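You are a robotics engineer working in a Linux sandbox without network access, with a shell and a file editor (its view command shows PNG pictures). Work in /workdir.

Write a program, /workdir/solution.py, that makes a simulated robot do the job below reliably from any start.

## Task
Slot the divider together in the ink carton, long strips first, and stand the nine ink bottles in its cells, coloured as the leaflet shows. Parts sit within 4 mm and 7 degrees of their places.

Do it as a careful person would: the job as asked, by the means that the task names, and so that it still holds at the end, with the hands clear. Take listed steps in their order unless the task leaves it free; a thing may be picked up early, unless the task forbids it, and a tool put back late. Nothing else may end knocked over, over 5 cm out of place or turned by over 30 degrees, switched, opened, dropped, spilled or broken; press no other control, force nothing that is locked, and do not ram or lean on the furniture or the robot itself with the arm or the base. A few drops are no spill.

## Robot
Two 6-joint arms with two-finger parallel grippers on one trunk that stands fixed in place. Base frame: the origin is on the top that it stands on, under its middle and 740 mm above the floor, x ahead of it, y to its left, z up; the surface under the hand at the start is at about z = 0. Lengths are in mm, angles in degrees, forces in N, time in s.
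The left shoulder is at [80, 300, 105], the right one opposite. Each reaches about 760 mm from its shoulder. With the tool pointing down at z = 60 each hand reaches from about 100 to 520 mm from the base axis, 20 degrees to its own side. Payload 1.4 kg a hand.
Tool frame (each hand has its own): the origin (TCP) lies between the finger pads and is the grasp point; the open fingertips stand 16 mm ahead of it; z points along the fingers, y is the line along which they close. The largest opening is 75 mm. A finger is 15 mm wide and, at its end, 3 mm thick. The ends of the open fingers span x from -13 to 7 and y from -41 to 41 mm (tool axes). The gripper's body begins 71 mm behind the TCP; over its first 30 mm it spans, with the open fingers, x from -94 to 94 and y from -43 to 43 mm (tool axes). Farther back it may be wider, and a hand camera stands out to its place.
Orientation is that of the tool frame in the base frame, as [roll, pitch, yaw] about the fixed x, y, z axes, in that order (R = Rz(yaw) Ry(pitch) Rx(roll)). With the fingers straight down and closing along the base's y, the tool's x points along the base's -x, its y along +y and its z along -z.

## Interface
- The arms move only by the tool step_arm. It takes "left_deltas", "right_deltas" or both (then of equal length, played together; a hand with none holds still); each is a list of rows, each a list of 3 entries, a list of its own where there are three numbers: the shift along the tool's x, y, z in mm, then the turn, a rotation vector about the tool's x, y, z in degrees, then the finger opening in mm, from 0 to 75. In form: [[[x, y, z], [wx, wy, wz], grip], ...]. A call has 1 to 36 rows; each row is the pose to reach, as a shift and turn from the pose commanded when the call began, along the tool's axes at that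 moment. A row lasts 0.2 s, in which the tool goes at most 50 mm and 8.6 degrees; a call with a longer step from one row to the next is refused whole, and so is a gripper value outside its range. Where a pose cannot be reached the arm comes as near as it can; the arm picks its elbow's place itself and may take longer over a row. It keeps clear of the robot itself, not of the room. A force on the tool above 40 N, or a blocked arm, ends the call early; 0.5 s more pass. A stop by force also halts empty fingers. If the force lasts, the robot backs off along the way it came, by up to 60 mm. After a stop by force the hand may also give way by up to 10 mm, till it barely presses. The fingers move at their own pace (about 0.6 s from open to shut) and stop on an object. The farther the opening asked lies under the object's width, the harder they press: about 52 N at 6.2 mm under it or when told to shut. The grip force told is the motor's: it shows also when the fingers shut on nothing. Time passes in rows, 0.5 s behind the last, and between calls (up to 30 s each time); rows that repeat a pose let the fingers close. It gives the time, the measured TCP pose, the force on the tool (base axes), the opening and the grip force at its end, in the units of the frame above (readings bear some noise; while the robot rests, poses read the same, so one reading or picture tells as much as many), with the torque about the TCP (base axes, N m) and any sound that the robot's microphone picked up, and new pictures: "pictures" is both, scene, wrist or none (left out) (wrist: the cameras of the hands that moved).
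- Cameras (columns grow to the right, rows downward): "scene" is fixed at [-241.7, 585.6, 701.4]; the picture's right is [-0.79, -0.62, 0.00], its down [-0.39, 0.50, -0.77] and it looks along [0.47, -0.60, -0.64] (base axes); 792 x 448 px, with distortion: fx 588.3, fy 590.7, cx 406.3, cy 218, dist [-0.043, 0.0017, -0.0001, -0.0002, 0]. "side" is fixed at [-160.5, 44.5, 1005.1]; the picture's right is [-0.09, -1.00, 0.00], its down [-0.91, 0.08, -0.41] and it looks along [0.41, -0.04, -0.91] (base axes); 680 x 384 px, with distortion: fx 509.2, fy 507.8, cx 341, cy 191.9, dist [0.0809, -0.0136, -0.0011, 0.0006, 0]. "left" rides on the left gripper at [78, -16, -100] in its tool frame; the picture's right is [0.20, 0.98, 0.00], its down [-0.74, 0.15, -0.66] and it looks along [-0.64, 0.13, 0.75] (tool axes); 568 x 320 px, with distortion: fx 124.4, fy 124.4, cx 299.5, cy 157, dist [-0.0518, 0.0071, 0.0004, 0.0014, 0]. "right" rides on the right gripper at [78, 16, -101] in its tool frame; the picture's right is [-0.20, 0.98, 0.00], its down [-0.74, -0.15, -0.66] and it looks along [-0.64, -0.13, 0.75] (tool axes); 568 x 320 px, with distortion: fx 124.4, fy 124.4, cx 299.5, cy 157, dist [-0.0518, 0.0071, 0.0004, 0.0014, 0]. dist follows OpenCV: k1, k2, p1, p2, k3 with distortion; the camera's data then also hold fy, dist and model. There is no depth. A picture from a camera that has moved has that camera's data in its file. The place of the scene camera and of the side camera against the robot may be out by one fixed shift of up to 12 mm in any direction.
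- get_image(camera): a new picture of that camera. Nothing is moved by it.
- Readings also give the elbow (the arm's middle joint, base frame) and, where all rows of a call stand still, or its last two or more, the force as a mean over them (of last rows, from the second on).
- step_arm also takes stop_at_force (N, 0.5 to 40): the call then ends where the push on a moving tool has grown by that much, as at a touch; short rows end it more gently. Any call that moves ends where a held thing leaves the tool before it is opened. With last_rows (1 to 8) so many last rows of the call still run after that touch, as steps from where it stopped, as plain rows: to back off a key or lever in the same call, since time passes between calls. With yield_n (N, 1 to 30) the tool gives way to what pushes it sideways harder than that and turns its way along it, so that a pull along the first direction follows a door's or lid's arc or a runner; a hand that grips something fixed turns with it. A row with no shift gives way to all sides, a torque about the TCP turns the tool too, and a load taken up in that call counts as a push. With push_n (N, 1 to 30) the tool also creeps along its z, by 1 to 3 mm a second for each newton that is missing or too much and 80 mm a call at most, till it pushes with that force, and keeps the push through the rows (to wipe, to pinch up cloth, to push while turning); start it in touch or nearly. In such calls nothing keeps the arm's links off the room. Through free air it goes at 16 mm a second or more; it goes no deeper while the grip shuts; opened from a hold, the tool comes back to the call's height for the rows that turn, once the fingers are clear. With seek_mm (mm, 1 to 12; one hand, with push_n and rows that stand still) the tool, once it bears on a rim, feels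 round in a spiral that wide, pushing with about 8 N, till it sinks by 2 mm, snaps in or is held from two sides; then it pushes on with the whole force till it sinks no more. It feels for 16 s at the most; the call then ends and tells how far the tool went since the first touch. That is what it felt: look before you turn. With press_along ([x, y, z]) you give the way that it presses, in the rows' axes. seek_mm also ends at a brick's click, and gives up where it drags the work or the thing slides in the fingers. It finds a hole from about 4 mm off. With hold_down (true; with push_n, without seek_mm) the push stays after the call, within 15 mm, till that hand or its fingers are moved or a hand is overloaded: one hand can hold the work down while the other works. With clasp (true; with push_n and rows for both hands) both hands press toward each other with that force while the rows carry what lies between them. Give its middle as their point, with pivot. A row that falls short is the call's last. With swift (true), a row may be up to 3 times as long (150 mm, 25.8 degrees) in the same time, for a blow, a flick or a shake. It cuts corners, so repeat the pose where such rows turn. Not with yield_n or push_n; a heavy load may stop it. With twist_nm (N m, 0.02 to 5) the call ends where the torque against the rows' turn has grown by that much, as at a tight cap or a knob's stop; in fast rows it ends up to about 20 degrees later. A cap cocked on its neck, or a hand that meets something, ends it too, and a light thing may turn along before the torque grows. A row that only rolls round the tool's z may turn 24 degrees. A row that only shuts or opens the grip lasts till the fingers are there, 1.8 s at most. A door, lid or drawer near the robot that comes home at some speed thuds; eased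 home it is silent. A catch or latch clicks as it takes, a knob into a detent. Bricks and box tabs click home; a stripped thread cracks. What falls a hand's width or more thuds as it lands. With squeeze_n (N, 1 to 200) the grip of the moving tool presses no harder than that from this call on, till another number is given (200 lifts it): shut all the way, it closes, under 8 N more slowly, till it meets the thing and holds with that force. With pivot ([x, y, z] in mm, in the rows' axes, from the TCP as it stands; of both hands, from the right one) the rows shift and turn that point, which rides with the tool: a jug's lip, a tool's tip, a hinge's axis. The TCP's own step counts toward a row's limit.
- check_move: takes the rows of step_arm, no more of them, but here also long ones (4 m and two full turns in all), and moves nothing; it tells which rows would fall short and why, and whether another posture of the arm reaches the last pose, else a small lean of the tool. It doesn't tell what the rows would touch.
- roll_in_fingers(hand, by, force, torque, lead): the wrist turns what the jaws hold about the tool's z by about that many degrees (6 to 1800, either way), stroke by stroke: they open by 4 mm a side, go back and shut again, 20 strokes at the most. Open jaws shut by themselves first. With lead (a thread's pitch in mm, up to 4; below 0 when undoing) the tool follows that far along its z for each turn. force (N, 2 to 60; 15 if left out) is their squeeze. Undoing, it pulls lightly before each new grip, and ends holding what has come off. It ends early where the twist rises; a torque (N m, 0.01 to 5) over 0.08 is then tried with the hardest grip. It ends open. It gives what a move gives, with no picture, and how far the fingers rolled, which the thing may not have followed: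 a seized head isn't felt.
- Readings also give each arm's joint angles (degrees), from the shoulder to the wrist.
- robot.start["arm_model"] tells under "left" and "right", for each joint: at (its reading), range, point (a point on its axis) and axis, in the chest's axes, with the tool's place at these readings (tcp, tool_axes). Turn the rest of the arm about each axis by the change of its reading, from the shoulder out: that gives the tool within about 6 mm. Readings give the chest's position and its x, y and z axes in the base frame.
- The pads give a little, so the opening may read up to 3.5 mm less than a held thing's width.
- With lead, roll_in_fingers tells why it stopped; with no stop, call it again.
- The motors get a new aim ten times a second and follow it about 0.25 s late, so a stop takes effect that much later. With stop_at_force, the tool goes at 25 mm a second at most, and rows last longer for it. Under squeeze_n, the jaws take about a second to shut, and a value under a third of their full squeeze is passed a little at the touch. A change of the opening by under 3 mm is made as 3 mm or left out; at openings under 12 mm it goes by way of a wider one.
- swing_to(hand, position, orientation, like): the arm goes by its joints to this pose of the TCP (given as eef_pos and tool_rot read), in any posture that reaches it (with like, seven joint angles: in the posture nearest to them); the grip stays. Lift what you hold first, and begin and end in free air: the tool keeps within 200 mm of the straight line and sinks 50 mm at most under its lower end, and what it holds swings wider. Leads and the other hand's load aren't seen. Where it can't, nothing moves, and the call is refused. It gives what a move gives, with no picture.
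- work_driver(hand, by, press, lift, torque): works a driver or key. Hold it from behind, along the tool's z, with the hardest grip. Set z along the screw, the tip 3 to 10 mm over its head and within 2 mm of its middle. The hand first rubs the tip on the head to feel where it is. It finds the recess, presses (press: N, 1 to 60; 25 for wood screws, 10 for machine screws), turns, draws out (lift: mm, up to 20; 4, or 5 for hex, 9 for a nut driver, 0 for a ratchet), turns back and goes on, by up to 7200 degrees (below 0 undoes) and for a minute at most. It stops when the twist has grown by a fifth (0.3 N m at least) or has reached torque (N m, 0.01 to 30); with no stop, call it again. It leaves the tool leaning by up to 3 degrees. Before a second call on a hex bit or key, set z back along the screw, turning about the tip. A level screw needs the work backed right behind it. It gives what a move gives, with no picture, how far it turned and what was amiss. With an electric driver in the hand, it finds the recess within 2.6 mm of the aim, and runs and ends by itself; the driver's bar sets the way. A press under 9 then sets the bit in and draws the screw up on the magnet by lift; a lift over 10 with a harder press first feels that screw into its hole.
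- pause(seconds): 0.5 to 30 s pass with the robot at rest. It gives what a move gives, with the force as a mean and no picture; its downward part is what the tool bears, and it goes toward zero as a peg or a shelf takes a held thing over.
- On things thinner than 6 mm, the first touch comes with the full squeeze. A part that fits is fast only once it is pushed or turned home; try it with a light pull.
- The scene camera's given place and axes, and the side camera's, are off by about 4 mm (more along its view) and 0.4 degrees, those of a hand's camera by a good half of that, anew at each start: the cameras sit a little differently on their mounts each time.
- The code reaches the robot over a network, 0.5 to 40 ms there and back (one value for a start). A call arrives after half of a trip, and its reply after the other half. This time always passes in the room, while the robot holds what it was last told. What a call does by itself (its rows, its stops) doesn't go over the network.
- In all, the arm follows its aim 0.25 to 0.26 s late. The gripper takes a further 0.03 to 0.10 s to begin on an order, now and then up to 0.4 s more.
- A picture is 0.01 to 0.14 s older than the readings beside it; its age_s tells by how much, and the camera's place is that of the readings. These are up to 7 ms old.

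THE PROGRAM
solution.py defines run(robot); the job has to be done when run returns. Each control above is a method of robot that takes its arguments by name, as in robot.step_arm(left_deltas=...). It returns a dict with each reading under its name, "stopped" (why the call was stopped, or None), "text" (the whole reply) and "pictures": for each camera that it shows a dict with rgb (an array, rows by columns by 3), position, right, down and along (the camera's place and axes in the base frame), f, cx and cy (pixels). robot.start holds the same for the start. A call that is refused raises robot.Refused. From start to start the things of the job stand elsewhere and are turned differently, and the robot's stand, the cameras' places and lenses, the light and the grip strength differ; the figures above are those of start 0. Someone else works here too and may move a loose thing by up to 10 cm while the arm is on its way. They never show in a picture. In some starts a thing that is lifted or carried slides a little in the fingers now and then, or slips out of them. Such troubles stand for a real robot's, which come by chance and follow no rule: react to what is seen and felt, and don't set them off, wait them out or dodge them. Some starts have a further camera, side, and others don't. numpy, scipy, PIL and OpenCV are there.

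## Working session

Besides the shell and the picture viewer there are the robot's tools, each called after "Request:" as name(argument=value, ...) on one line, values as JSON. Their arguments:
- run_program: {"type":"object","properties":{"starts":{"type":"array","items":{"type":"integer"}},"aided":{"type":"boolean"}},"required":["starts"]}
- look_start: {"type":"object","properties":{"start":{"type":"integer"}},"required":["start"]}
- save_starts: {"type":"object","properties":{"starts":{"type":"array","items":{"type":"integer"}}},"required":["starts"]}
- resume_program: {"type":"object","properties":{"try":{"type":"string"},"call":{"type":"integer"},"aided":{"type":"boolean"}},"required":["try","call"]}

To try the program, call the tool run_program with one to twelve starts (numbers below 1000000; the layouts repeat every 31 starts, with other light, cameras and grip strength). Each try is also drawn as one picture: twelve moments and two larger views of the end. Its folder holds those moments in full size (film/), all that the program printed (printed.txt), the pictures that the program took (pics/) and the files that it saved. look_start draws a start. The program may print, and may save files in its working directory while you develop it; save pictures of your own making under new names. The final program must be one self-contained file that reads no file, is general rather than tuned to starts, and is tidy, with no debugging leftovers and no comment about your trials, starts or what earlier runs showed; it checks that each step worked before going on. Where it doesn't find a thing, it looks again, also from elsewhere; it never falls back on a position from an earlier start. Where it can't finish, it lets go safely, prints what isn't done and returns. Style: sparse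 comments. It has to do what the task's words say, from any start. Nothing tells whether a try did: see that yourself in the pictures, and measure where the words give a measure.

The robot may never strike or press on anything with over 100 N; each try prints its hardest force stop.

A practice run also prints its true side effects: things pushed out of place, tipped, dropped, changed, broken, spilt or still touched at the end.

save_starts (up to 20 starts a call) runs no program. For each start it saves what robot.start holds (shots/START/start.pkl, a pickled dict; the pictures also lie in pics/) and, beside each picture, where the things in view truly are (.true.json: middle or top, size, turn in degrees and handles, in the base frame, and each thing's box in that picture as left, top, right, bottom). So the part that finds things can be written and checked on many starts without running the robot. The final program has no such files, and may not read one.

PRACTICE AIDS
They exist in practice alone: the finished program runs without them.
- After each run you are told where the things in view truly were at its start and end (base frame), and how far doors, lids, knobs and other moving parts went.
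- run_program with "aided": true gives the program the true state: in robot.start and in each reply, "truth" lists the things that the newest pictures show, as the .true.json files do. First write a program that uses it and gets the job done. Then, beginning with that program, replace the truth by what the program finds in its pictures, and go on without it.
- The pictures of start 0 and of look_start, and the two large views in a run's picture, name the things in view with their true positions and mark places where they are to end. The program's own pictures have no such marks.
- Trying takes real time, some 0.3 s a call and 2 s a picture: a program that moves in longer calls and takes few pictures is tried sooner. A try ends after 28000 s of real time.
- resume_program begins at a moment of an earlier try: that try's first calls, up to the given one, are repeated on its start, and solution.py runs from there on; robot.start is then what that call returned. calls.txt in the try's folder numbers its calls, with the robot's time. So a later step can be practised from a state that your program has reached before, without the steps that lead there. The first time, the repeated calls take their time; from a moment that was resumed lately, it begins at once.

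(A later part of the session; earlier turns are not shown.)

```bash
cd /workdir/dev; wc -l src/*.py; cat src/07_job.py
```

```text
  127 src/01_geom.py
  131 src/02_models.py
  338 src/03_vision.py
  181 src/04_arm.py
  109 src/05_plan.py
  238 src/06_scene.py
  401 src/07_job.py
 1525 total

# ---------------------------------------------------------------- how the parts are handled

STRIP_SEATS = ([pose((0, side * CELL_PITCH[1] / 2, CARD + STRIP_HEIGHT / 2)) for side in (-1, 1)]
               + [pose((side * CELL_PITCH[0] / 2, 0, CARD + STRIP_HEIGHT / 2), 90 * DEG * EZ) for side in (-1, 1)])
CELLS = [pose((*(CELL_PITCH * [k % 3 - 1, 1 - k // 3]), CARD)) for k in range(9)]
PARKED = CARRY - 25 * DEG * np.eye(6)[0]
FAR = np.radians([0.0, -12, 85, 75, 90, 0])
OUTLOOKS = [[(CARRY, 25, 0), (CARRY, 70, 0)], [(FAR, 50, 70), (FAR, 10, -70), (FAR, 0, 70)]]
Part = namedtuple("Part", "kind holder seat")
Lift = namedtuple("Lift", "cost holder frames entry")
Plan = namedtuple("Plan", "cost arm carried part pick place")


def limits(shift, turn):
    return np.r_[np.broadcast_to(shift, 3), np.broadcast_to(turn, 3) * DEG]


def tilt_cost(tilt):
    return 0.012 * abs(tilt - 15) + 0.4 * (tilt > 35)


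class Entry:
    """A slanted way into a tight seat: one edge of the part dips in first, on the side that way points to."""

    def __init__(self, kind, seat, way):
        self.seat, self.way = seat, way
        self.edges = [seat[:3, 3] * [1, 1, 0] + sign * way * kind.span / 2 + CARD * EZ for sign in (1, -1)]
        self.sides = np.array([CARTON[2] - CARD if abs(edge @ way) > 60 else STRIP_HEIGHT for edge in self.edges])
        self.angle = np.arcsin(kind.rise(*self.sides) / kind.span)
        self.dipped = self.sides[0] - kind.dip
        self.touch = kind.play - kind.dip * np.tan(self.angle)

    def frame(self, out, up, share=0.0):
        """The part with its first edge out toward the side and up from the floor, and a share of the slant."""
        edge, turn = self.edges[0], np.cross(EZ, self.way) * self.angle * share
        return pose(edge + out * self.way + up * EZ, turn) @ pose(-edge) @ self.seat

    def heights(self, frame):
        return apply(frame @ inverse(self.seat), self.edges)[:, 2] - CARD


class Strip:
    width, squeeze, wide, ajar, play = CARD, 18.0, 28.0, 20.0, 1.0
    pick_heights, place_heights = [0, 22, 45, 65, 85], [0, 30, 60, 75, 90]
    turns = np.array([0, np.pi])
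    grasps = [(tilt_cost(tilt) + 0.5 * bool(x), grasp((x - 5 + tilt / 4, 0, 13), tilt * DEG))
              for tilt in (-25, -12, 0, 10, 20, 30, 40, 48) for x in (0, -48, 48)]

    def __init__(self, size):
        self.size, self.name, self.model, self.span = size, size + " strip", strip_model(size), STRIP_LENGTH[size]
        self.load = np.c_[grid(np.linspace(-1, 1, 7) * (self.span / 2 - 4), [0], [-17, 17]), np.full(14, 4.0)]
        self.dip = 6.5 if size == "long" else 5.0

    def rise(self, near, far):
        """A short strip slants more, so that it stays above the long ones while it goes to the wall."""
        return 14.0 if self.size == "long" else 22.0

    def entries(self, seat):
        return [(0.0, Entry(self, seat, sign * seat[:3, 0])) for sign in (-1, 1)]


class Bottle:
    width, squeeze, wide, ajar, play = 2 * CAP_RADIUS, 45.0, 50.0, 36.0, 1.5
    pick_heights, place_heights = [0, 20, 40, 66, 92], [0, 27, 54, 73, 92]
    turns = np.arange(24) * 15 * DEG
    grasps = [(tilt_cost(tilt), grasp((0, 0, 70), tilt * DEG)) for tilt in (-12, 0, 12, 22, 32, 42, 50)]
    load = np.c_[np.vstack([ring(12, 7, 8), ring(12, 40, 8)]), np.full(16, 8.0)]
    span, dip = 2 * BOTTLE_RADIUS, 4.5

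    def __init__(self, ink):
        self.ink, self.name, self.model = ink, ink + " bottle", BOTTLES[ink]

    def rise(self, near, far):
        return max(8.5 + far - near, 5.5)

    def entries(self, seat):
        """The cells are tight along y only, and they are filled from +y on."""
        options = [Entry(self, seat, way) for way in (-EY, EY)]
        return [((20 + 10 * (entry.way[1] > 0)) * entry.angle ** 2 + 0.4 * seat[1, 0] ** 2, entry) for entry in options]


# ---------------------------------------------------------------- the job

class Job:
    def __init__(self, robot):
        self.scene = Scene(robot)
        self.slots, self.strips, self.chart = [0, 1, 2, 3], [], None
        self.arm, self.held, self.carried, self.flutes = None, None, None, None
        self.way_out, self.stale = [], True

    # ---- getting about

    def obstacles(self, arm, without=None):
        scene = self.scene
        right = min([-300] + [thing.value[1] for thing in scene.things]) - 200
        solids = POLE + [box((-900, -1500, -100), (1500, 1500, 0)), box((-900, -1500, 0), (-130, 1500, 1500)),
                         box((-900, -1500, 0), (1500, right, 1500))]
        if scene.leaflet is not None:
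            sheet = on_sheet([-900, 215], [-5, 300])
            solids += placed([hull(np.vstack([sheet, sheet * [0, 1, 1] + 300 * EX])),
                              box((170, -1500, 0), (900, 1500, 1500))], scene.leaflet)
        solids += [solid for other in scene.arms if other is not arm for solid in arm_bulk(other, PARKED)]
        if without and without is scene.stand:
            solids += placed(stand_model(self.slots[1:]).solids, without.frame)
        return solids + [solid for thing in scene.things if thing is not without for solid in thing.bulk()]

    def travel(self, posture):
        arm = self.arm
        spheres = hand_spheres(arm, arm.opening)
        if self.held:
            spheres = np.vstack([spheres, np.c_[apply(self.carried, self.held.load[:, :3]), self.held.load[:, 3]]])
        arm.follow(route(arm, posture, spheres, self.obstacles(arm)), 30.0, True)

    def use(self, arm):
        if self.arm not in (None, arm):
            self.travel(PARKED)
        self.arm = arm

    def postures(self, holder, frames):
        postures, room = self.arm.solve(holder.frame @ np.asarray(frames) @ inverse(self.carried))
        if room.min() < -1 * DEG:
            raise Failed("the place is out of the %s arm's reach" % self.arm.name)
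        return postures

    def glide(self, holder, frames, pace, learn=True):
        self.arm.follow(self.postures(holder, frames), pace, learn)

    def steer(self, holder, frame, shift, turn, **options):
        return self.arm.steer(holder.frame @ frame, self.carried, limits(shift, turn), **options)

    def approach(self, lift):
        """Goes to the top of a lift, looks about, and notes the way back out of it."""
        self.travel(self.postures(lift.holder, lift.frames[-1:])[0])
        view = self.check(lift.holder, 15)
        self.scene.spot_bottles(view)
        self.way_out = self.postures(lift.holder, lift.frames)

    def withdraw(self):
        """Rises straight up at first, then along the lift that the hand came down."""
        arm, way, self.way_out = self.arm, self.way_out, []
        heights = [arm.tool(posture)[2, 3] - arm.frame[2, 3] for posture in way]
        above = [k for k, height in enumerate(heights) if height > 10]
        if above:
            posture, room = arm.solve(pose(heights[above[0]] * EZ) @ arm.frame)
            arm.follow([posture if room > 0 else way[above[0]]], 7.0)
        if above[1:]:
            arm.follow(way[above[1:]], 15.0, arm.aim_known)

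    # ---- looking

    def survey(self):
        """Looks over the table from more and more places, till all that is needed has been found."""
        scene = self.scene
        if self.arm:
            self.travel(PARKED)
        for arm in scene.arms:
            arm.follow([np.r_[arm.posture[0], CARRY[1:]], PARKED], 35.0)
        views = [scene.look(eye) for eye in scene.cameras + scene.arms]
        for outlooks in OUTLOOKS:
            for arm in scene.arms:
                for posture, heading, roll in outlooks:
                    goal = posture + np.radians([heading, 0, 0, 0, 0, roll])
                    arm.follow([np.r_[arm.posture[0], CARRY[1:5], arm.posture[5]], goal], 35.0, True)
                    views.append(scene.look(arm))
                arm.follow([np.r_[arm.posture[0], CARRY[1:]], PARKED], 35.0, True)
            scene.digest(views)
            views = []
            self.chart, clearness = (scene.charts.most_common(1) or [((), 0)])[0]
            found = scene.carton and scene.stand and not scene.carton.lost and not scene.stand.lost
            if found and clearness > 1 and not self.missing():
                break
        if not (found and self.chart):
            raise Failed("the carton, the stand or the leaflet is nowhere to be seen")
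        self.stale = False

    def missing(self):
        wanted = Counter(self.chart[len(self.scene.carton.contents) // len(BOTTLE_BULK):])
        return wanted - Counter(bottle.name for bottle in self.scene.bottles)

    def look(self):
        """A picture from the working hand, which also tells how the part now sits between the fingers."""
        arm, kind, scene = self.arm, self.held, self.scene
        view = scene.look(arm)
        if kind:
            if arm.opening < 0.5 * kind.width:
                raise Failed("the %s has slipped out" % kind.name)
            guess = inverse(arm.mount) @ self.carried
            if isinstance(kind, Strip):
                view.in_front = view.hand + placed(scene.carton.model.solids[:4], inverse(view.frame) @ scene.carton.frame, 1.0)
                self.flutes = self.flutes or Flutes(view, kind.span, guess)
                frame, match = self.flutes.find(view, guess, apply(inverse(self.carried), 8 * EZ))
            else:
                view.in_front = view.hand
                spread = np.diag(limits((2, 0.7, 3), (0.7, 3, 0.01)) ** 2)
                frame, _, match, _ = fit(view, kind.model, guess, spread)
            self.last = match, self.carried, frame #DEV
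            if match > 0.55:
                self.carried = arm.mount @ frame
            view.hand = view.hand + placed(kind.model.solids, inverse(arm.mount) @ self.carried, 2.0)
        return view

    def check(self, thing, leeway):
        """Measures where the thing stands before the hand; fails if that is not as expected."""
        scene, view = self.scene, self.look()
        before = inverse(view.frame) @ thing.frame
        scene.loosen(thing, [1.0, 1.0, 0.5 * DEG])
        if not scene.locate(view, thing):
            thing.lost = self.stale = True
            if thing.name in INKS:
                scene.things.remove(thing)
            raise Failed("the %s is no longer there" % thing.name)
        self.out = np.linalg.norm(between(before, inverse(view.frame) @ thing.frame) * [1, 1, 1, 0, 0, 60]) #DEV
        if np.linalg.norm(between(before, inverse(view.frame) @ thing.frame) * [1, 1, 1, 0, 0, 60]) > leeway:
            raise Failed("the %s has moved" % thing.name)
        return view

    # ---- planning

    def plan_pick(self, arm, part, carried, solids):
        kind, frame = part.kind, part.holder.frame
        seats = [frame @ part.seat @ pose(turn=turn * EZ) for turn in kind.turns]
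        frames, costs = best_columns(arm, seats, kind.pick_heights, carried, kind.wide, kind.load, solids)
        return Lift(costs.min(), part.holder, inverse(frame) @ frames[costs.argmin()], None)

    def plan_place(self, arm, kind, target, carried, solids):
        carton, hold = self.scene.carton, (carried, kind.ajar, kind.load, solids)
        seats = [target @ pose(turn=turn * EZ) for turn in kind.turns]
        frames, costs = best_columns(arm, carton.frame @ seats, kind.place_heights, *hold)
        options = [(costs[k] + cost, k, entry) for k in np.flatnonzero(costs < np.inf) for cost, entry in kind.entries(seats[k])]
        if not options:
            return Lift(np.inf, carton, None, None)
        slanted = [[entry.frame(out, entry.dipped + up, 1) for out, up in [(1, 0), (-5, 10)]] for _, _, entry in options]
        totals = 0.5 * rate(arm, carton.frame @ np.array(slanted), *hold) + [option[0] for option in options]
        _, k, entry = options[totals.argmin()]
        return Lift(totals.min(), carton, inverse(carton.frame) @ frames[k], entry)

    def plan(self, part, target):
        """The best arm and grasp that take the part from where it is to its seat; None if there is none."""
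        best, least = None, np.inf
        for arm in self.scene.arms:
            solids = self.obstacles(arm, part.holder)
            for cost, carried in sorted(part.kind.grasps, key=lambda option: option[0]):
                cost += 0.2 * (arm is not self.arm)
                pick = cost < least and self.plan_pick(arm, part, carried, solids)
                place = pick and cost + pick.cost < least and self.plan_place(arm, part.kind, target, carried, solids)
                if place and cost + pick.cost + place.cost < least:
                    least = cost + pick.cost + place.cost
                    best = Plan(least, arm, carried, part, pick, place)
        return best

    def choose(self, kind, target):
        scene = self.scene
        if isinstance(kind, Strip):
            parts = [Part(kind, scene.stand, slot_frame(slot)) for slot in self.slots[:1] if slot == len(self.strips)]
        else:
            parts = [Part(kind, bottle, np.eye(4)) for bottle in scene.bottles if bottle.name == kind.ink]
            parts.sort(key=lambda part: np.linalg.norm((part.holder.value - scene.carton.value)[:2]) - 2000 * min(part.holder.score, 0.8))
        plans = []
        for part in parts:
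            plans += filter(None, [self.plan(part, target)])
            if plans and plans[-1].cost < 4:
                break
        if not plans:
            self.stale = True
            raise Failed("no %s is in sight and in reach" % kind.name)
        return min(plans, key=lambda plan: plan.cost)

    # ---- taking and placing

    def take(self, plan):
        arm, kind, holder, frames = plan.arm, plan.part.kind, plan.part.holder, plan.pick.frames
        self.use(arm)
        self.carried, arm.grip = plan.carried, kind.wide
        self.approach(plan.pick)
        if rate(arm, holder.frame @ frames[None], self.carried, kind.wide - 4, kind.load, self.obstacles(arm, holder))[0] == np.inf:
            raise Failed("the way to the %s is no longer free" % kind.name)
        self.glide(holder, frames[-2:0:-1], 15.0)
        self.check(holder, 8)
        self.steer(holder, frames[1], 3.0, 2.0)
        self.glide(holder, frames[:1], 8.0)
        self.check(holder, 5)
        self.steer(holder, frames[0], (1.5, 1.0, 1.3), (1, 1.5, 1.2))
        self.way_out = self.postures(holder, frames)
        away = between(self.carried, inverse(arm.frame) @ holder.frame @ frames[0])
        arm.set_grip(0.0, squeeze_n=kind.squeeze)
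        if not max(kind.width - 4.5, 1.5) < arm.opening < kind.width + 2:
            raise Failed("the %s is not between the fingers" % kind.name)
        self.held, self.carried, self.flutes = kind, nudged(self.carried, away * [1, 0, 1, 0, 1, 0]), None
        if holder is self.scene.stand:
            holder.model = stand_model(self.slots[1:])
            self.slots.pop(0)
            self.look()
        else:
            self.scene.things.remove(holder)
        self.withdraw()

    def insert(self, place):
        """Dips one edge of the part in, lays it against the side there, levels it and lowers it to the floor."""
        arm, kind, carton, entry = self.arm, self.held, place.holder, place.entry

        def heights():
            return entry.heights(inverse(carton.frame) @ arm.frame @ self.carried)

        self.approach(place)
        over = entry.frame(entry.touch - 5, entry.sides[0] + 6, 1)
        self.glide(carton, [*place.frames[-2:-1], over], 10.0)
        self.check(carton, 8)
        self.steer(carton, over, (1.5, 1.5, 2.5), 1.2)
        self.glide(carton, [entry.frame(entry.touch - 4.5, entry.dipped + 1, 1)], 4.0)
        self.steer(carton, entry.frame(entry.touch - 4, entry.dipped, 1), (2, 1.5, 1.3), 1.5)
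        self.steer(carton, entry.frame(entry.touch + 0.8, entry.dipped, 1), (1.2, 1.2, 1.6), 2.0, tries=3, learn=False)
        self.glide(carton, [entry.frame(kind.play + 2, entry.dipped - 2), entry.frame(kind.play + 1.5, 30)], 3.0, False)
        self.check(carton, 12)
        if (heights() > entry.sides - 3).any():
            raise Failed("the %s has caught on an edge" % kind.name)
        if isinstance(kind, Strip):
            up = 5 if kind.size == "long" else 25
            self.glide(carton, [entry.frame(0, up)], 5.0, False)
            self.check(carton, 8)
            self.steer(carton, entry.frame(0, up), (2, 1.0, 2.5), (1, 1.2, 0.8), tries=4, learn=False)
        for _ in range(3):
            self.glide(carton, [entry.frame(0, -1.5)], 4.0, False)
            if heights().mean() < 1.5:
                break
        self.look()
        if heights().mean() > 3.5:
            raise Failed("the %s does not go down" % kind.name)

    def let_go(self, opening):
        self.held = None
        self.arm.set_grip(opening)

    def recover(self):
        arm = self.arm
        if arm:
            if self.held and arm.opening < 0.5 * self.held.width:
                self.held, self.stale = None, True
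            if not self.held and arm.grip == 0:
                self.let_go(Bottle.ajar)
            self.withdraw()
        for arm in self.scene.arms:
            if not arm.aim_known:
                arm.restate_aim()
        if self.stale:
            self.survey()

    def put(self, kind, target):
        """Brings a part of this kind to its seat, starting over from wherever a try goes wrong."""
        for attempt in range(1, 9):
            try:
                self.recover()
                if self.held:
                    place = self.plan_place(self.arm, kind, target, self.carried, self.obstacles(self.arm))
                    if place.cost == np.inf:
                        raise Failed("the %s cannot reach its seat" % kind.name)
                else:
                    plan = self.choose(kind, target)
                    self.take(plan)
                    place = plan.place
                self.insert(place)
                return
            except Failed as trouble:
                NOTE(trouble) #DEV
                if attempt == 8 or 'left the tool' in str(trouble) or 'slipped' in str(trouble): #DEV
                    raise

    def confirm_strips(self, view):
        scene = self.scene
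        scene.prepare(view, scene.carton)
        frame = inverse(view.frame) @ scene.carton.frame
        view.in_front += placed(scene.carton.model.solids[:4], frame, 1.0)
        return [zigzag(view, STRIP_LENGTH[size], frame @ seat) or 0 for size, seat in self.strips]

    def confirm_bottle(self, view, kind, cell):
        scene = self.scene
        scene.prepare(view)
        guess = inverse(view.frame) @ scene.carton.frame @ cell
        found = fit(view, kind.model, guess, np.diag(limits((3, 2, 4), (1, 1, 0.01)) ** 2))
        return found.support, found.count, between(guess, found.frame)[:3]

    def work(self):
        scene = self.scene
        for (size, _), seat in zip(STAND_SLOTS, STRIP_SEATS):
            self.put(Strip(size), seat)
            self.let_go(Strip.ajar)
            self.strips.append((size, seat))
            scene.carton.model = carton_model(self.strips)
            self.withdraw()
            CHECK(self.confirm_strips(self.check(scene.carton, 20)))
        for ink, cell in zip(self.chart, CELLS):
            self.put(Bottle(ink), cell)
            self.let_go(Bottle.ajar)
            self.withdraw()
            CHECK(*self.confirm_bottle(self.check(scene.carton, 20), Bottle(ink), cell))
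            scene.carton.contents += placed(BOTTLE_BULK, cell)
        self.travel(PARKED)


def run(robot):
    Job(robot).work()
```

```bash
cd /workdir/dev; cat wrap.py; cat brief.py; cat ../solution.py; cat src/04_arm.py
```

```text
"""Development wrapper: logs what the job does."""
import lib,pickle,time,os,traceback
from lib import *
T0=time.time(); N=[0]; MOVES=[]; VIEWS=[]; TRUTH=[None]; FITS=[]
F=open('trace.txt','w',buffering=1)
def P(*a): print('%4.0f'%(time.time()-T0),*a,file=F)
class Spy:
    def __init__(s,robot,noside=False):
        s._r=robot; s.start=dict(robot.start); s.Refused=robot.Refused; s.n=0
        if noside: s.start['pictures']={k:v for k,v in robot.start['pictures'].items() if k!='side'}
    def __getattr__(s,k):
        f=getattr(s._r,k)
        def g(**kw):
            r=f(**kw); s.n+=1; s.reply=r
            if r.get('truth'): TRUTH[0]=r['truth']
            if r.get('stopped'): P('   call',s.n,'STOPPED',r['stopped'])
            for line in r['text'].split('\n'):
                if 'sound' in line or 'heard' in line: P('   call',s.n,line)
            return r
        return g
def hook(cls,name,after=None,before=None):
    f=getattr(cls,name)
    def g(self,*a,**k):
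        if before: before(self,*a,**k)
        try: r=f(self,*a,**k)
        except Failed as e:
            pass
            raise
        if after: after(self,r,*a,**k)
        return r
    setattr(cls,name,g)
def fmt(v): return ' '.join('%.1f'%x for x in v)
def force(arm):
    r=arm.robot.reply; return np.array(r.get(arm.name+'_wrist_force',[0,0,0]))
def after_follow(arm,r,path,pace,learn=False,**k):
    MOVES.append((arm.name,*arm.log,arm.aim.copy(),arm.joints.copy(),arm.posture,arm.lag.copy(),force(arm),pace))
    e=between(arm.tool(arm.log[1]),arm.frame); R=arm.frame[:3,:3]
    P('      go#%d rows %d err %s | %s F %s'%(arm.robot.n,arm.log[4],fmt(R@e[:3]),fmt(np.degrees(arm.posture-arm.log[1])),fmt(force(arm))))
hook(Arm,'follow',after_follow)
hook(Arm,'steer',lambda s,r,goal,carried,tol,**k:P('    steer %.1f'%r,fmt(show6(between(goal,s.frame@carried)))))
hook(Arm,'set_grip',lambda s,r,*a,**k:P('    grip',a,s.opening))
def after_scene_look(sc,view,eye):
    N[0]+=1; view.n=N[0]; VIEWS.append((view.n,view.eye.name,view.rgb.astype(np.uint8),view.focal,view.centre,view.dist,view.frame.copy(),TRUTH[0]))
hook(Scene,'look',after_scene_look)
def keep(view,tag,model,frame,extra=None):
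    FITS.append((view.n,tag,model,frame,list(view.in_front),extra))
def after_look(job,view):
    if job.held:
        m,c,fr=job.last; d=show6(between(c,job.arm.mount@fr))
        P('  pic %d held %.2f'%(view.n,m),fmt(d),'w',job.arm.opening,'SLID' if abs(d).max()>2.5 or m<0.6 else '')
        front=view.in_front; view.in_front=view.hand[:3]; keep(view,'held',job.held.model,fr,inverse(job.arm.mount)@c); view.in_front=front
    else: keep(view,'none',Model(),np.eye(4)) if 0 else None
hook(Job,'look',after_look)
def after_locate(job,view,thing,*a,**k):
    r=job.out
    f,s=job.scene.last
    rel=fmt(show6(between(thing.frame,job.arm.frame@job.carried)))
    if TRUTH[0] and thing.name=='carton':
        c=[t for t in TRUTH[0] if t['name']=='ink carton']; o=[t for t in TRUTH[0] if 'divider' in t['name'] or 'bottle' in t['name']]
        if c and o:
            C=on_table(*c[0]['centre'][:2],thing.value[2]+wrapped(c[0]['yaw']*DEG-thing.value[2],np.pi))
            mid=apply(inverse(thing.frame)@job.arm.frame@job.carried,[0,0,39.5*(job.held is not None and job.held.width>CARD)])
            t=min(o,key=lambda t:np.linalg.norm(apply(inverse(C),t['centre'])-mid))
            if job.held: rel+=' | true-est '+fmt(apply(inverse(C),t['centre'])-mid)+' tilt %d'%t['tilt']
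            else: rel=' '.join('%s(%s)%d'%(t['name'][0],fmt(apply(inverse(C),t['centre'])),t['tilt']) for t in o if (abs(apply(inverse(C),t['centre']))<90).all() and ('divider' in t['name'] or t['tilt']>2 or t['centre'][2]>44))
    P('  pic %d %s out %.1f sup %.2f n %d surp %.0f at'%(view.n,thing.name,r,f.support,f.count,s),fmt(thing.value*[1,1,1/DEG]),'| rel',rel)
    job.scene.prepare(view,thing); keep(view,thing.name,thing.model,f.frame)
hook(Job,'check',after_locate)
def after_plan(job,p,kind,*a):
    c=inverse(p.carried)
    P('PLAN',kind.name.split()[0],'call',job.scene.robot.n,p.arm.name,'cost %.1f tilt %.0f x %.0f'%(p.cost,np.degrees(np.arctan2(c[0,2],-c[2,2])),c[0,3]),'pick %.0f place %.0f'%(yaw_of(p.pick.frames[0])/DEG,yaw_of(p.place.frames[0])/DEG),'way',p.place.entry.way.round(),'angle %.0f'%(p.place.entry.angle/DEG))
hook(Job,'choose',after_plan)
lib.NOTE=lambda t:P('NOTE',t)
lib.CHECK=lambda *a:P('CHECK',fmt(np.hstack(a)*([10] if len(a)==1 else [10,1,1,1,1])))
def after_survey(job,r,*a):
    sc=job.scene
    P('SURVEY',sc.carton.value*[1,1,1/DEG],sc.stand.value*[1,1,1/DEG],sc.leaflet[:2,3],[(''.join(c[0] for c in k),round(float(v),1)) for k,v in sc.charts.items()],' '.join('%s%d(%.0f,%.0f)%.2f'%(b.name[0],b.votes,*b.value[:2],b.score) for b in sc.bottles))
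hook(Job,'survey',after_survey)
def main(robot,body=None,noside=False):
    spy=Spy(robot,noside)
    try: (body or lib.run)(spy)
    except Exception: P(traceback.format_exc()); print(traceback.format_exc().strip().split('\n')[-1][:200])
    finally:
        pickle.dump(MOVES,open('moves.pkl','wb'))
        FITS[:]=[(n,t,(m.__class__.__name__,m.solids[0].hue,getattr(m,'lines',None),[tuple(s) for s in m.solids]),fr,[tuple(s) for s in fs],e) for n,t,m,fr,fs,e in FITS]
        pickle.dump((VIEWS,FITS),open('views.pkl','wb')); P('END'); print('real time %.0f s, %d pictures'%(time.time()-T0,N[0]))
import sys,re,glob
# one line per part: true-est at each look
for d in sorted(glob.glob('/workdir/runs/'+sys.argv[1]+'*')):
    print('==',d.split('/')[-1]); cur=''
    for l in open(d+'/trace.txt'):
        if 'PLAN' in l:
            w=l.split(); cur+='  %s#%s%s'%(w[2][0].upper(),w[4],w[5][0])
        elif 'true-est' in l:
            v=l.split('true-est')[1].split()
            if max(abs(float(x)) for x in v[:3])>2.5: cur+=' |%s %s'%(l.split()[2],' '.join('%.0f'%float(x) for x in v[:3]).replace('-0','0'))
        elif 'SLID' in l: cur+=' {'+' '.join(l.split()[2:-3])+'}'
        elif 'CHECK' in l: cur+=' ['+' '.join('%.0f'%float(x) for x in l.split()[2:]).replace('-0','0')+']'
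        elif 'Error' in l or 'Failed:' in l or 'NOTE' in l or 'sound' in l: cur+=' !!'+' '.join(l.split()[1:])[:70]
        elif 'carton out' in l and re.search(r'\)(\d\d|[3-9])',l): cur+=' ??'+' '.join(re.findall(r'\w\([^)]*\)(?:\d\d|[3-9])',l))
    print(cur)
import sys
sys.path.insert(0,'/workdir/dev')
import wrap
def run(robot):
    wrap.main(robot)

# ---------------------------------------------------------------- arms

# How far a joint trails its aim: a fixed part, and a part for each mm of the hand's lever.
FRICTION = np.array([0.36, 0.2, 0.85, 0.75, 0.8, 0.8]) * DEG
LOAD_FRICTION = np.array([0, 0.0026, 0, 0.003, 0, 0]) * DEG
SLACK = np.array([0.15, 0.03, 0.03, 0.05, 0.1, 0.13]) * DEG
SCATTER, LEAST_STEP = 0.2 * DEG, 0.25 * DEG
CARRY = np.radians([0.0, -25, 110, 75, 90, 0])
JOINT_SETS = np.array(list(itertools.product((0, 1), repeat=6))[1:])


class Arm:
    """One arm: its kinematics, and moves that allow for the friction and play in its joints.

    A posture holds the true angles: the readings less the play, plus the estimated errors in value.
    """

    def __init__(self, robot, name):
        self.robot, self.name = robot, name
        model, chest = robot.start["arm_model"][name], np.array(robot.start["chest position"]) * EZ
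        self.real = np.linalg.norm(model["axis"], axis=1) > 0.5
        self.zero, self.limits = (np.radians(model[key])[self.real] for key in ("at", "range"))
        self.points = np.array(model["point"])[self.real] + chest
        self.axes = unit(np.array(model["axis"])[self.real])
        self.tcp = pose(np.array(model["tcp"]) + chest, rotvec(np.array(model["tool_axes"]).T))
        self.mount = inverse(self.tcp) @ View(robot.start["pictures"][name]).frame
        self.value, self.play, self.joints = np.zeros(6), np.zeros(6), self.zero
        self.lag = np.c_[np.zeros(6), np.ones(6)]
        self.lag_spread = np.tile(np.diag([0.2 * DEG, 0.15]) ** 2, (6, 1, 1))
        self.grip = self.opening = 75.0
        self.aim, self.aim_known = self.zero, False

    @property
    def posture(self):
        return self.joints - self.play + self.value

    @property
    def frame(self):
        return self.tool(self.posture)

    def camera(self, change=0.0):
        return self.tool(self.posture + change) @ self.mount

    def links(self, joints):
        """How each link has moved from the model's posture, for any number of postures."""
        angles = (np.asarray(joints) - self.zero)[..., None, None]
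        cross = np.cross(np.eye(3), self.axes[:, None])
        moves = np.zeros(angles.shape[:-2] + (4, 4))
        moves[..., :3, :3] = np.eye(3) + np.sin(angles) * cross + (1 - np.cos(angles)) * (cross @ cross)
        moves[..., :3, 3] = self.points - (moves[..., :3, :3] @ self.points[..., None])[..., 0]
        moves[..., 3, 3] = 1
        for k in range(1, 6):
            moves[..., k, :, :] = moves[..., k - 1, :, :] @ moves[..., k, :, :]
        return moves

    def tool(self, joints):
        return self.links(joints)[..., 5, :, :] @ self.tcp

    def pivots(self, links):
        return (links[..., :3, :3] @ self.points[..., None])[..., 0] + links[..., :3, 3]

    def slopes(self, links):
        """The TCP's shift and the tool's turn, in base axes, for a turn of each joint."""
        axes = (links[..., :3, :3] @ self.axes[..., None])[..., 0]
        levers = (links[..., 5:, :, :] @ self.tcp)[..., :3, 3] - self.pivots(links)
        return np.concatenate([np.cross(axes, levers), axes], -1).swapaxes(-1, -2)

    def solve(self, goals):
        """Postures for tool frames, and how far each is from a joint's stop (below 0 if out of reach)."""
        shape, goals = np.shape(goals)[:-2], np.reshape(goals, (-1, 4, 4))
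        joints = np.tile(np.radians([0.0, 10, 100, 60, 90, 0]), (len(goals), 1))
        away = goals[:, :2, 3] - 45 * goals[:, :2, 0] - 165 * goals[:, :2, 2] - self.points[0, :2]
        joints[:, 0] = np.arctan2(away[:, 1], away[:, 0]) * self.axes[0, 2]
        for _ in range(12):
            links = self.links(joints)
            tool = links[:, 5] @ self.tcp
            error = np.c_[goals[:, :3, 3] - tool[:, :3, 3], rotvec(goals[:, :3, :3] @ tool[:, :3, :3].swapaxes(1, 2))]
            miss = (abs(error) * [1, 1, 1, 200, 200, 200]).max(1)
            if miss.max() < 0.01:
                break
            step = np.linalg.solve(self.slopes(links) + 1e-9 * np.eye(6), error[..., None])[..., 0]
            step /= np.maximum(abs(step[:, :5]).max(1, keepdims=True) / 0.5, 1)
            joints = np.clip(joints + step, *(self.limits + [-0.2, 0.2]).T)
        return joints.reshape(shape + (6,)), np.where(miss < 0.1, self.room(joints), -1.0).reshape(shape)

    def room(self, postures):
        """The least angle left to a stop, to a stretched elbow or to a straight wrist."""
        low = np.maximum(self.limits[:, 0], np.radians([-180, -180, 22, -180, 30, -180]))
        high = np.minimum(self.limits[:, 1], np.radians([180, 180, 165, 180, 150, 180]))
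        return np.minimum(postures - self.value - low, high - postures + self.value).min(-1)

    def note(self, reply):
        joints = np.radians(reply[self.name + "_joint angles"])[self.real]
        miss = reply[self.name + "_eef_pos"] - self.tool(joints)[:3, 3]
        joints += np.linalg.pinv(self.slopes(self.links(joints))[:3]) @ miss
        self.play = np.clip(self.play + joints - self.joints, -SLACK, SLACK)
        self.joints, self.opening = joints, reply[self.name + "_grip_width"]

    def restate_aim(self):
        """Rows count from the commanded pose, which is known again only after a swing."""
        frame = self.tool(self.joints)
        angles = Rotation.from_matrix(frame[:3, :3]).as_euler("xyz", degrees=True)
        like = np.zeros(len(self.real))
        like[self.real] = np.degrees(self.joints)
        self.aim, self.aim_known = self.joints, True
        self.note(self.robot.swing_to(hand=self.name, position=frame[:3, 3].tolist(),
                                      orientation=angles.tolist(), like=like.tolist()))
        self.lag[:, 0] = 0

    def send(self, aims, **options):
        for first in range(0, len(aims), 22):
            batch = np.clip(aims[first:first + 22], *(self.limits + [0.003, -0.003]).T)
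            steps = [between(self.tool(self.aim), frame) for frame in self.tool(batch)]
            rows = [[step[:3].tolist(), np.degrees(step[3:]).tolist(), float(self.grip)] for step in steps]
            reply = self.robot.step_arm(**{self.name + "_deltas": rows}, pictures="none", **options)
            self.aim = batch[-1]
            self.note(reply)
            if reply["stopped"]:
                self.aim, self.aim_known = self.joints, False
                raise Failed(reply["stopped"])
            if abs(self.aim - self.joints).max() > 5 * DEG:
                self.aim_known = False
                raise Failed("the %s arm is held back" % self.name)

    def follow(self, path, pace, learn=False):
        """Goes through the postures at no more than pace mm a row, leading each joint by its lag."""
        path = np.vstack([self.posture, path])
        dense = np.vstack([np.linspace(a, b, 12, endpoint=False) for a, b in zip(path, path[1:])] + [path[-1:]])
        frames = self.tool(dense)
        steps = np.array([between(a, b) for a, b in zip(frames, frames[1:])])
        turn = np.clip(pace / 2, 2, 6) * DEG
        rows = np.maximum(np.linalg.norm(steps[:, :3], axis=1) / pace, np.linalg.norm(steps[:, 3:], axis=1) / turn)
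        rows = np.r_[0, np.cumsum(rows + 1e-9)]
        speeds = np.ones(int(np.ceil(rows[-1])))
        if len(speeds) > 2:
            speeds = np.r_[0.4, speeds, 0.4]
        at = np.cumsum(speeds) / speeds.sum() * rows[-1]
        sag, gain = self.lag.T
        resting = (self.aim + self.joints + sag) / 2
        aims, way, last = [], np.zeros(6), path[0]
        for goal in np.stack([np.interp(at, rows, angles) for angles in dense.T], -1):
            friction = FRICTION + LOAD_FRICTION * abs(self.slopes(self.links(goal))[2])
            moved = abs(goal - last) > 0.1 * DEG
            way, last = np.where(moved, np.sign(goal - last), way), np.where(moved, goal, last)
            aims.append(np.where(way, goal - self.value + sag + way * (gain * friction + SLACK), resting))
        self.send(np.array(aims))
        self.lag_spread[:, 0, 0] += (0.04 * DEG) ** 2 + min(0.02 * abs(path[-1] - path[0])[:4].max(), 0.2 * DEG) ** 2
        self.log = (path[0], path[-1], way, moved, len(aims), learn) #DEV
        if learn:
            self.learn_lag(way * moved * friction)

    def learn_lag(self, friction):
        for k in np.flatnonzero(friction):
            share, spread = np.array([1.0, friction[k]]), self.lag_spread[k]
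            gain = spread @ share / (share @ spread @ share + SCATTER ** 2)
            self.lag[k] += gain * np.clip(self.aim[k] - self.joints[k] - share @ self.lag[k], -3 * SCATTER, 3 * SCATTER)
            self.lag_spread[k] = spread - np.outer(gain, share @ spread)

    def steer(self, goal, carried, tolerance, tries=8, learn=True):
        """Brings a frame that rides with the tool to the goal, moving only the joints that are worth it."""
        def error(change):
            return between(goal, self.tool(self.posture + change) @ carried) / tolerance

        for _ in range(tries):
            miss = error(0.0)
            if abs(miss).max() < 1:
                break
            slopes = np.stack([error(d) - miss for d in np.eye(6) * 1e-3], -1) * 1e3 * JOINT_SETS[:, None]
            steps = -np.linalg.pinv(slopes) @ miss
            steps = np.sign(steps) * np.maximum(abs(steps), LEAST_STEP) * JOINT_SETS
            left = (miss + (slopes @ steps[..., None])[..., 0]) ** 2
            blur = ((slopes * SCATTER) ** 2).sum(-1)
            self.follow([self.posture + steps[(left + left ** 2 + blur).sum(1).argmin()]], 6.0, learn)
        return abs(error(0.0)).max()

    def set_grip(self, opening, **options):
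        """Takes any push out of the arm first, so that it does not spring as the fingers move."""
        self.send(np.array([self.joints + self.lag[:, 0]] * 2))
        self.grip = opening
        self.send(np.array([self.aim] * 2), **options)
```

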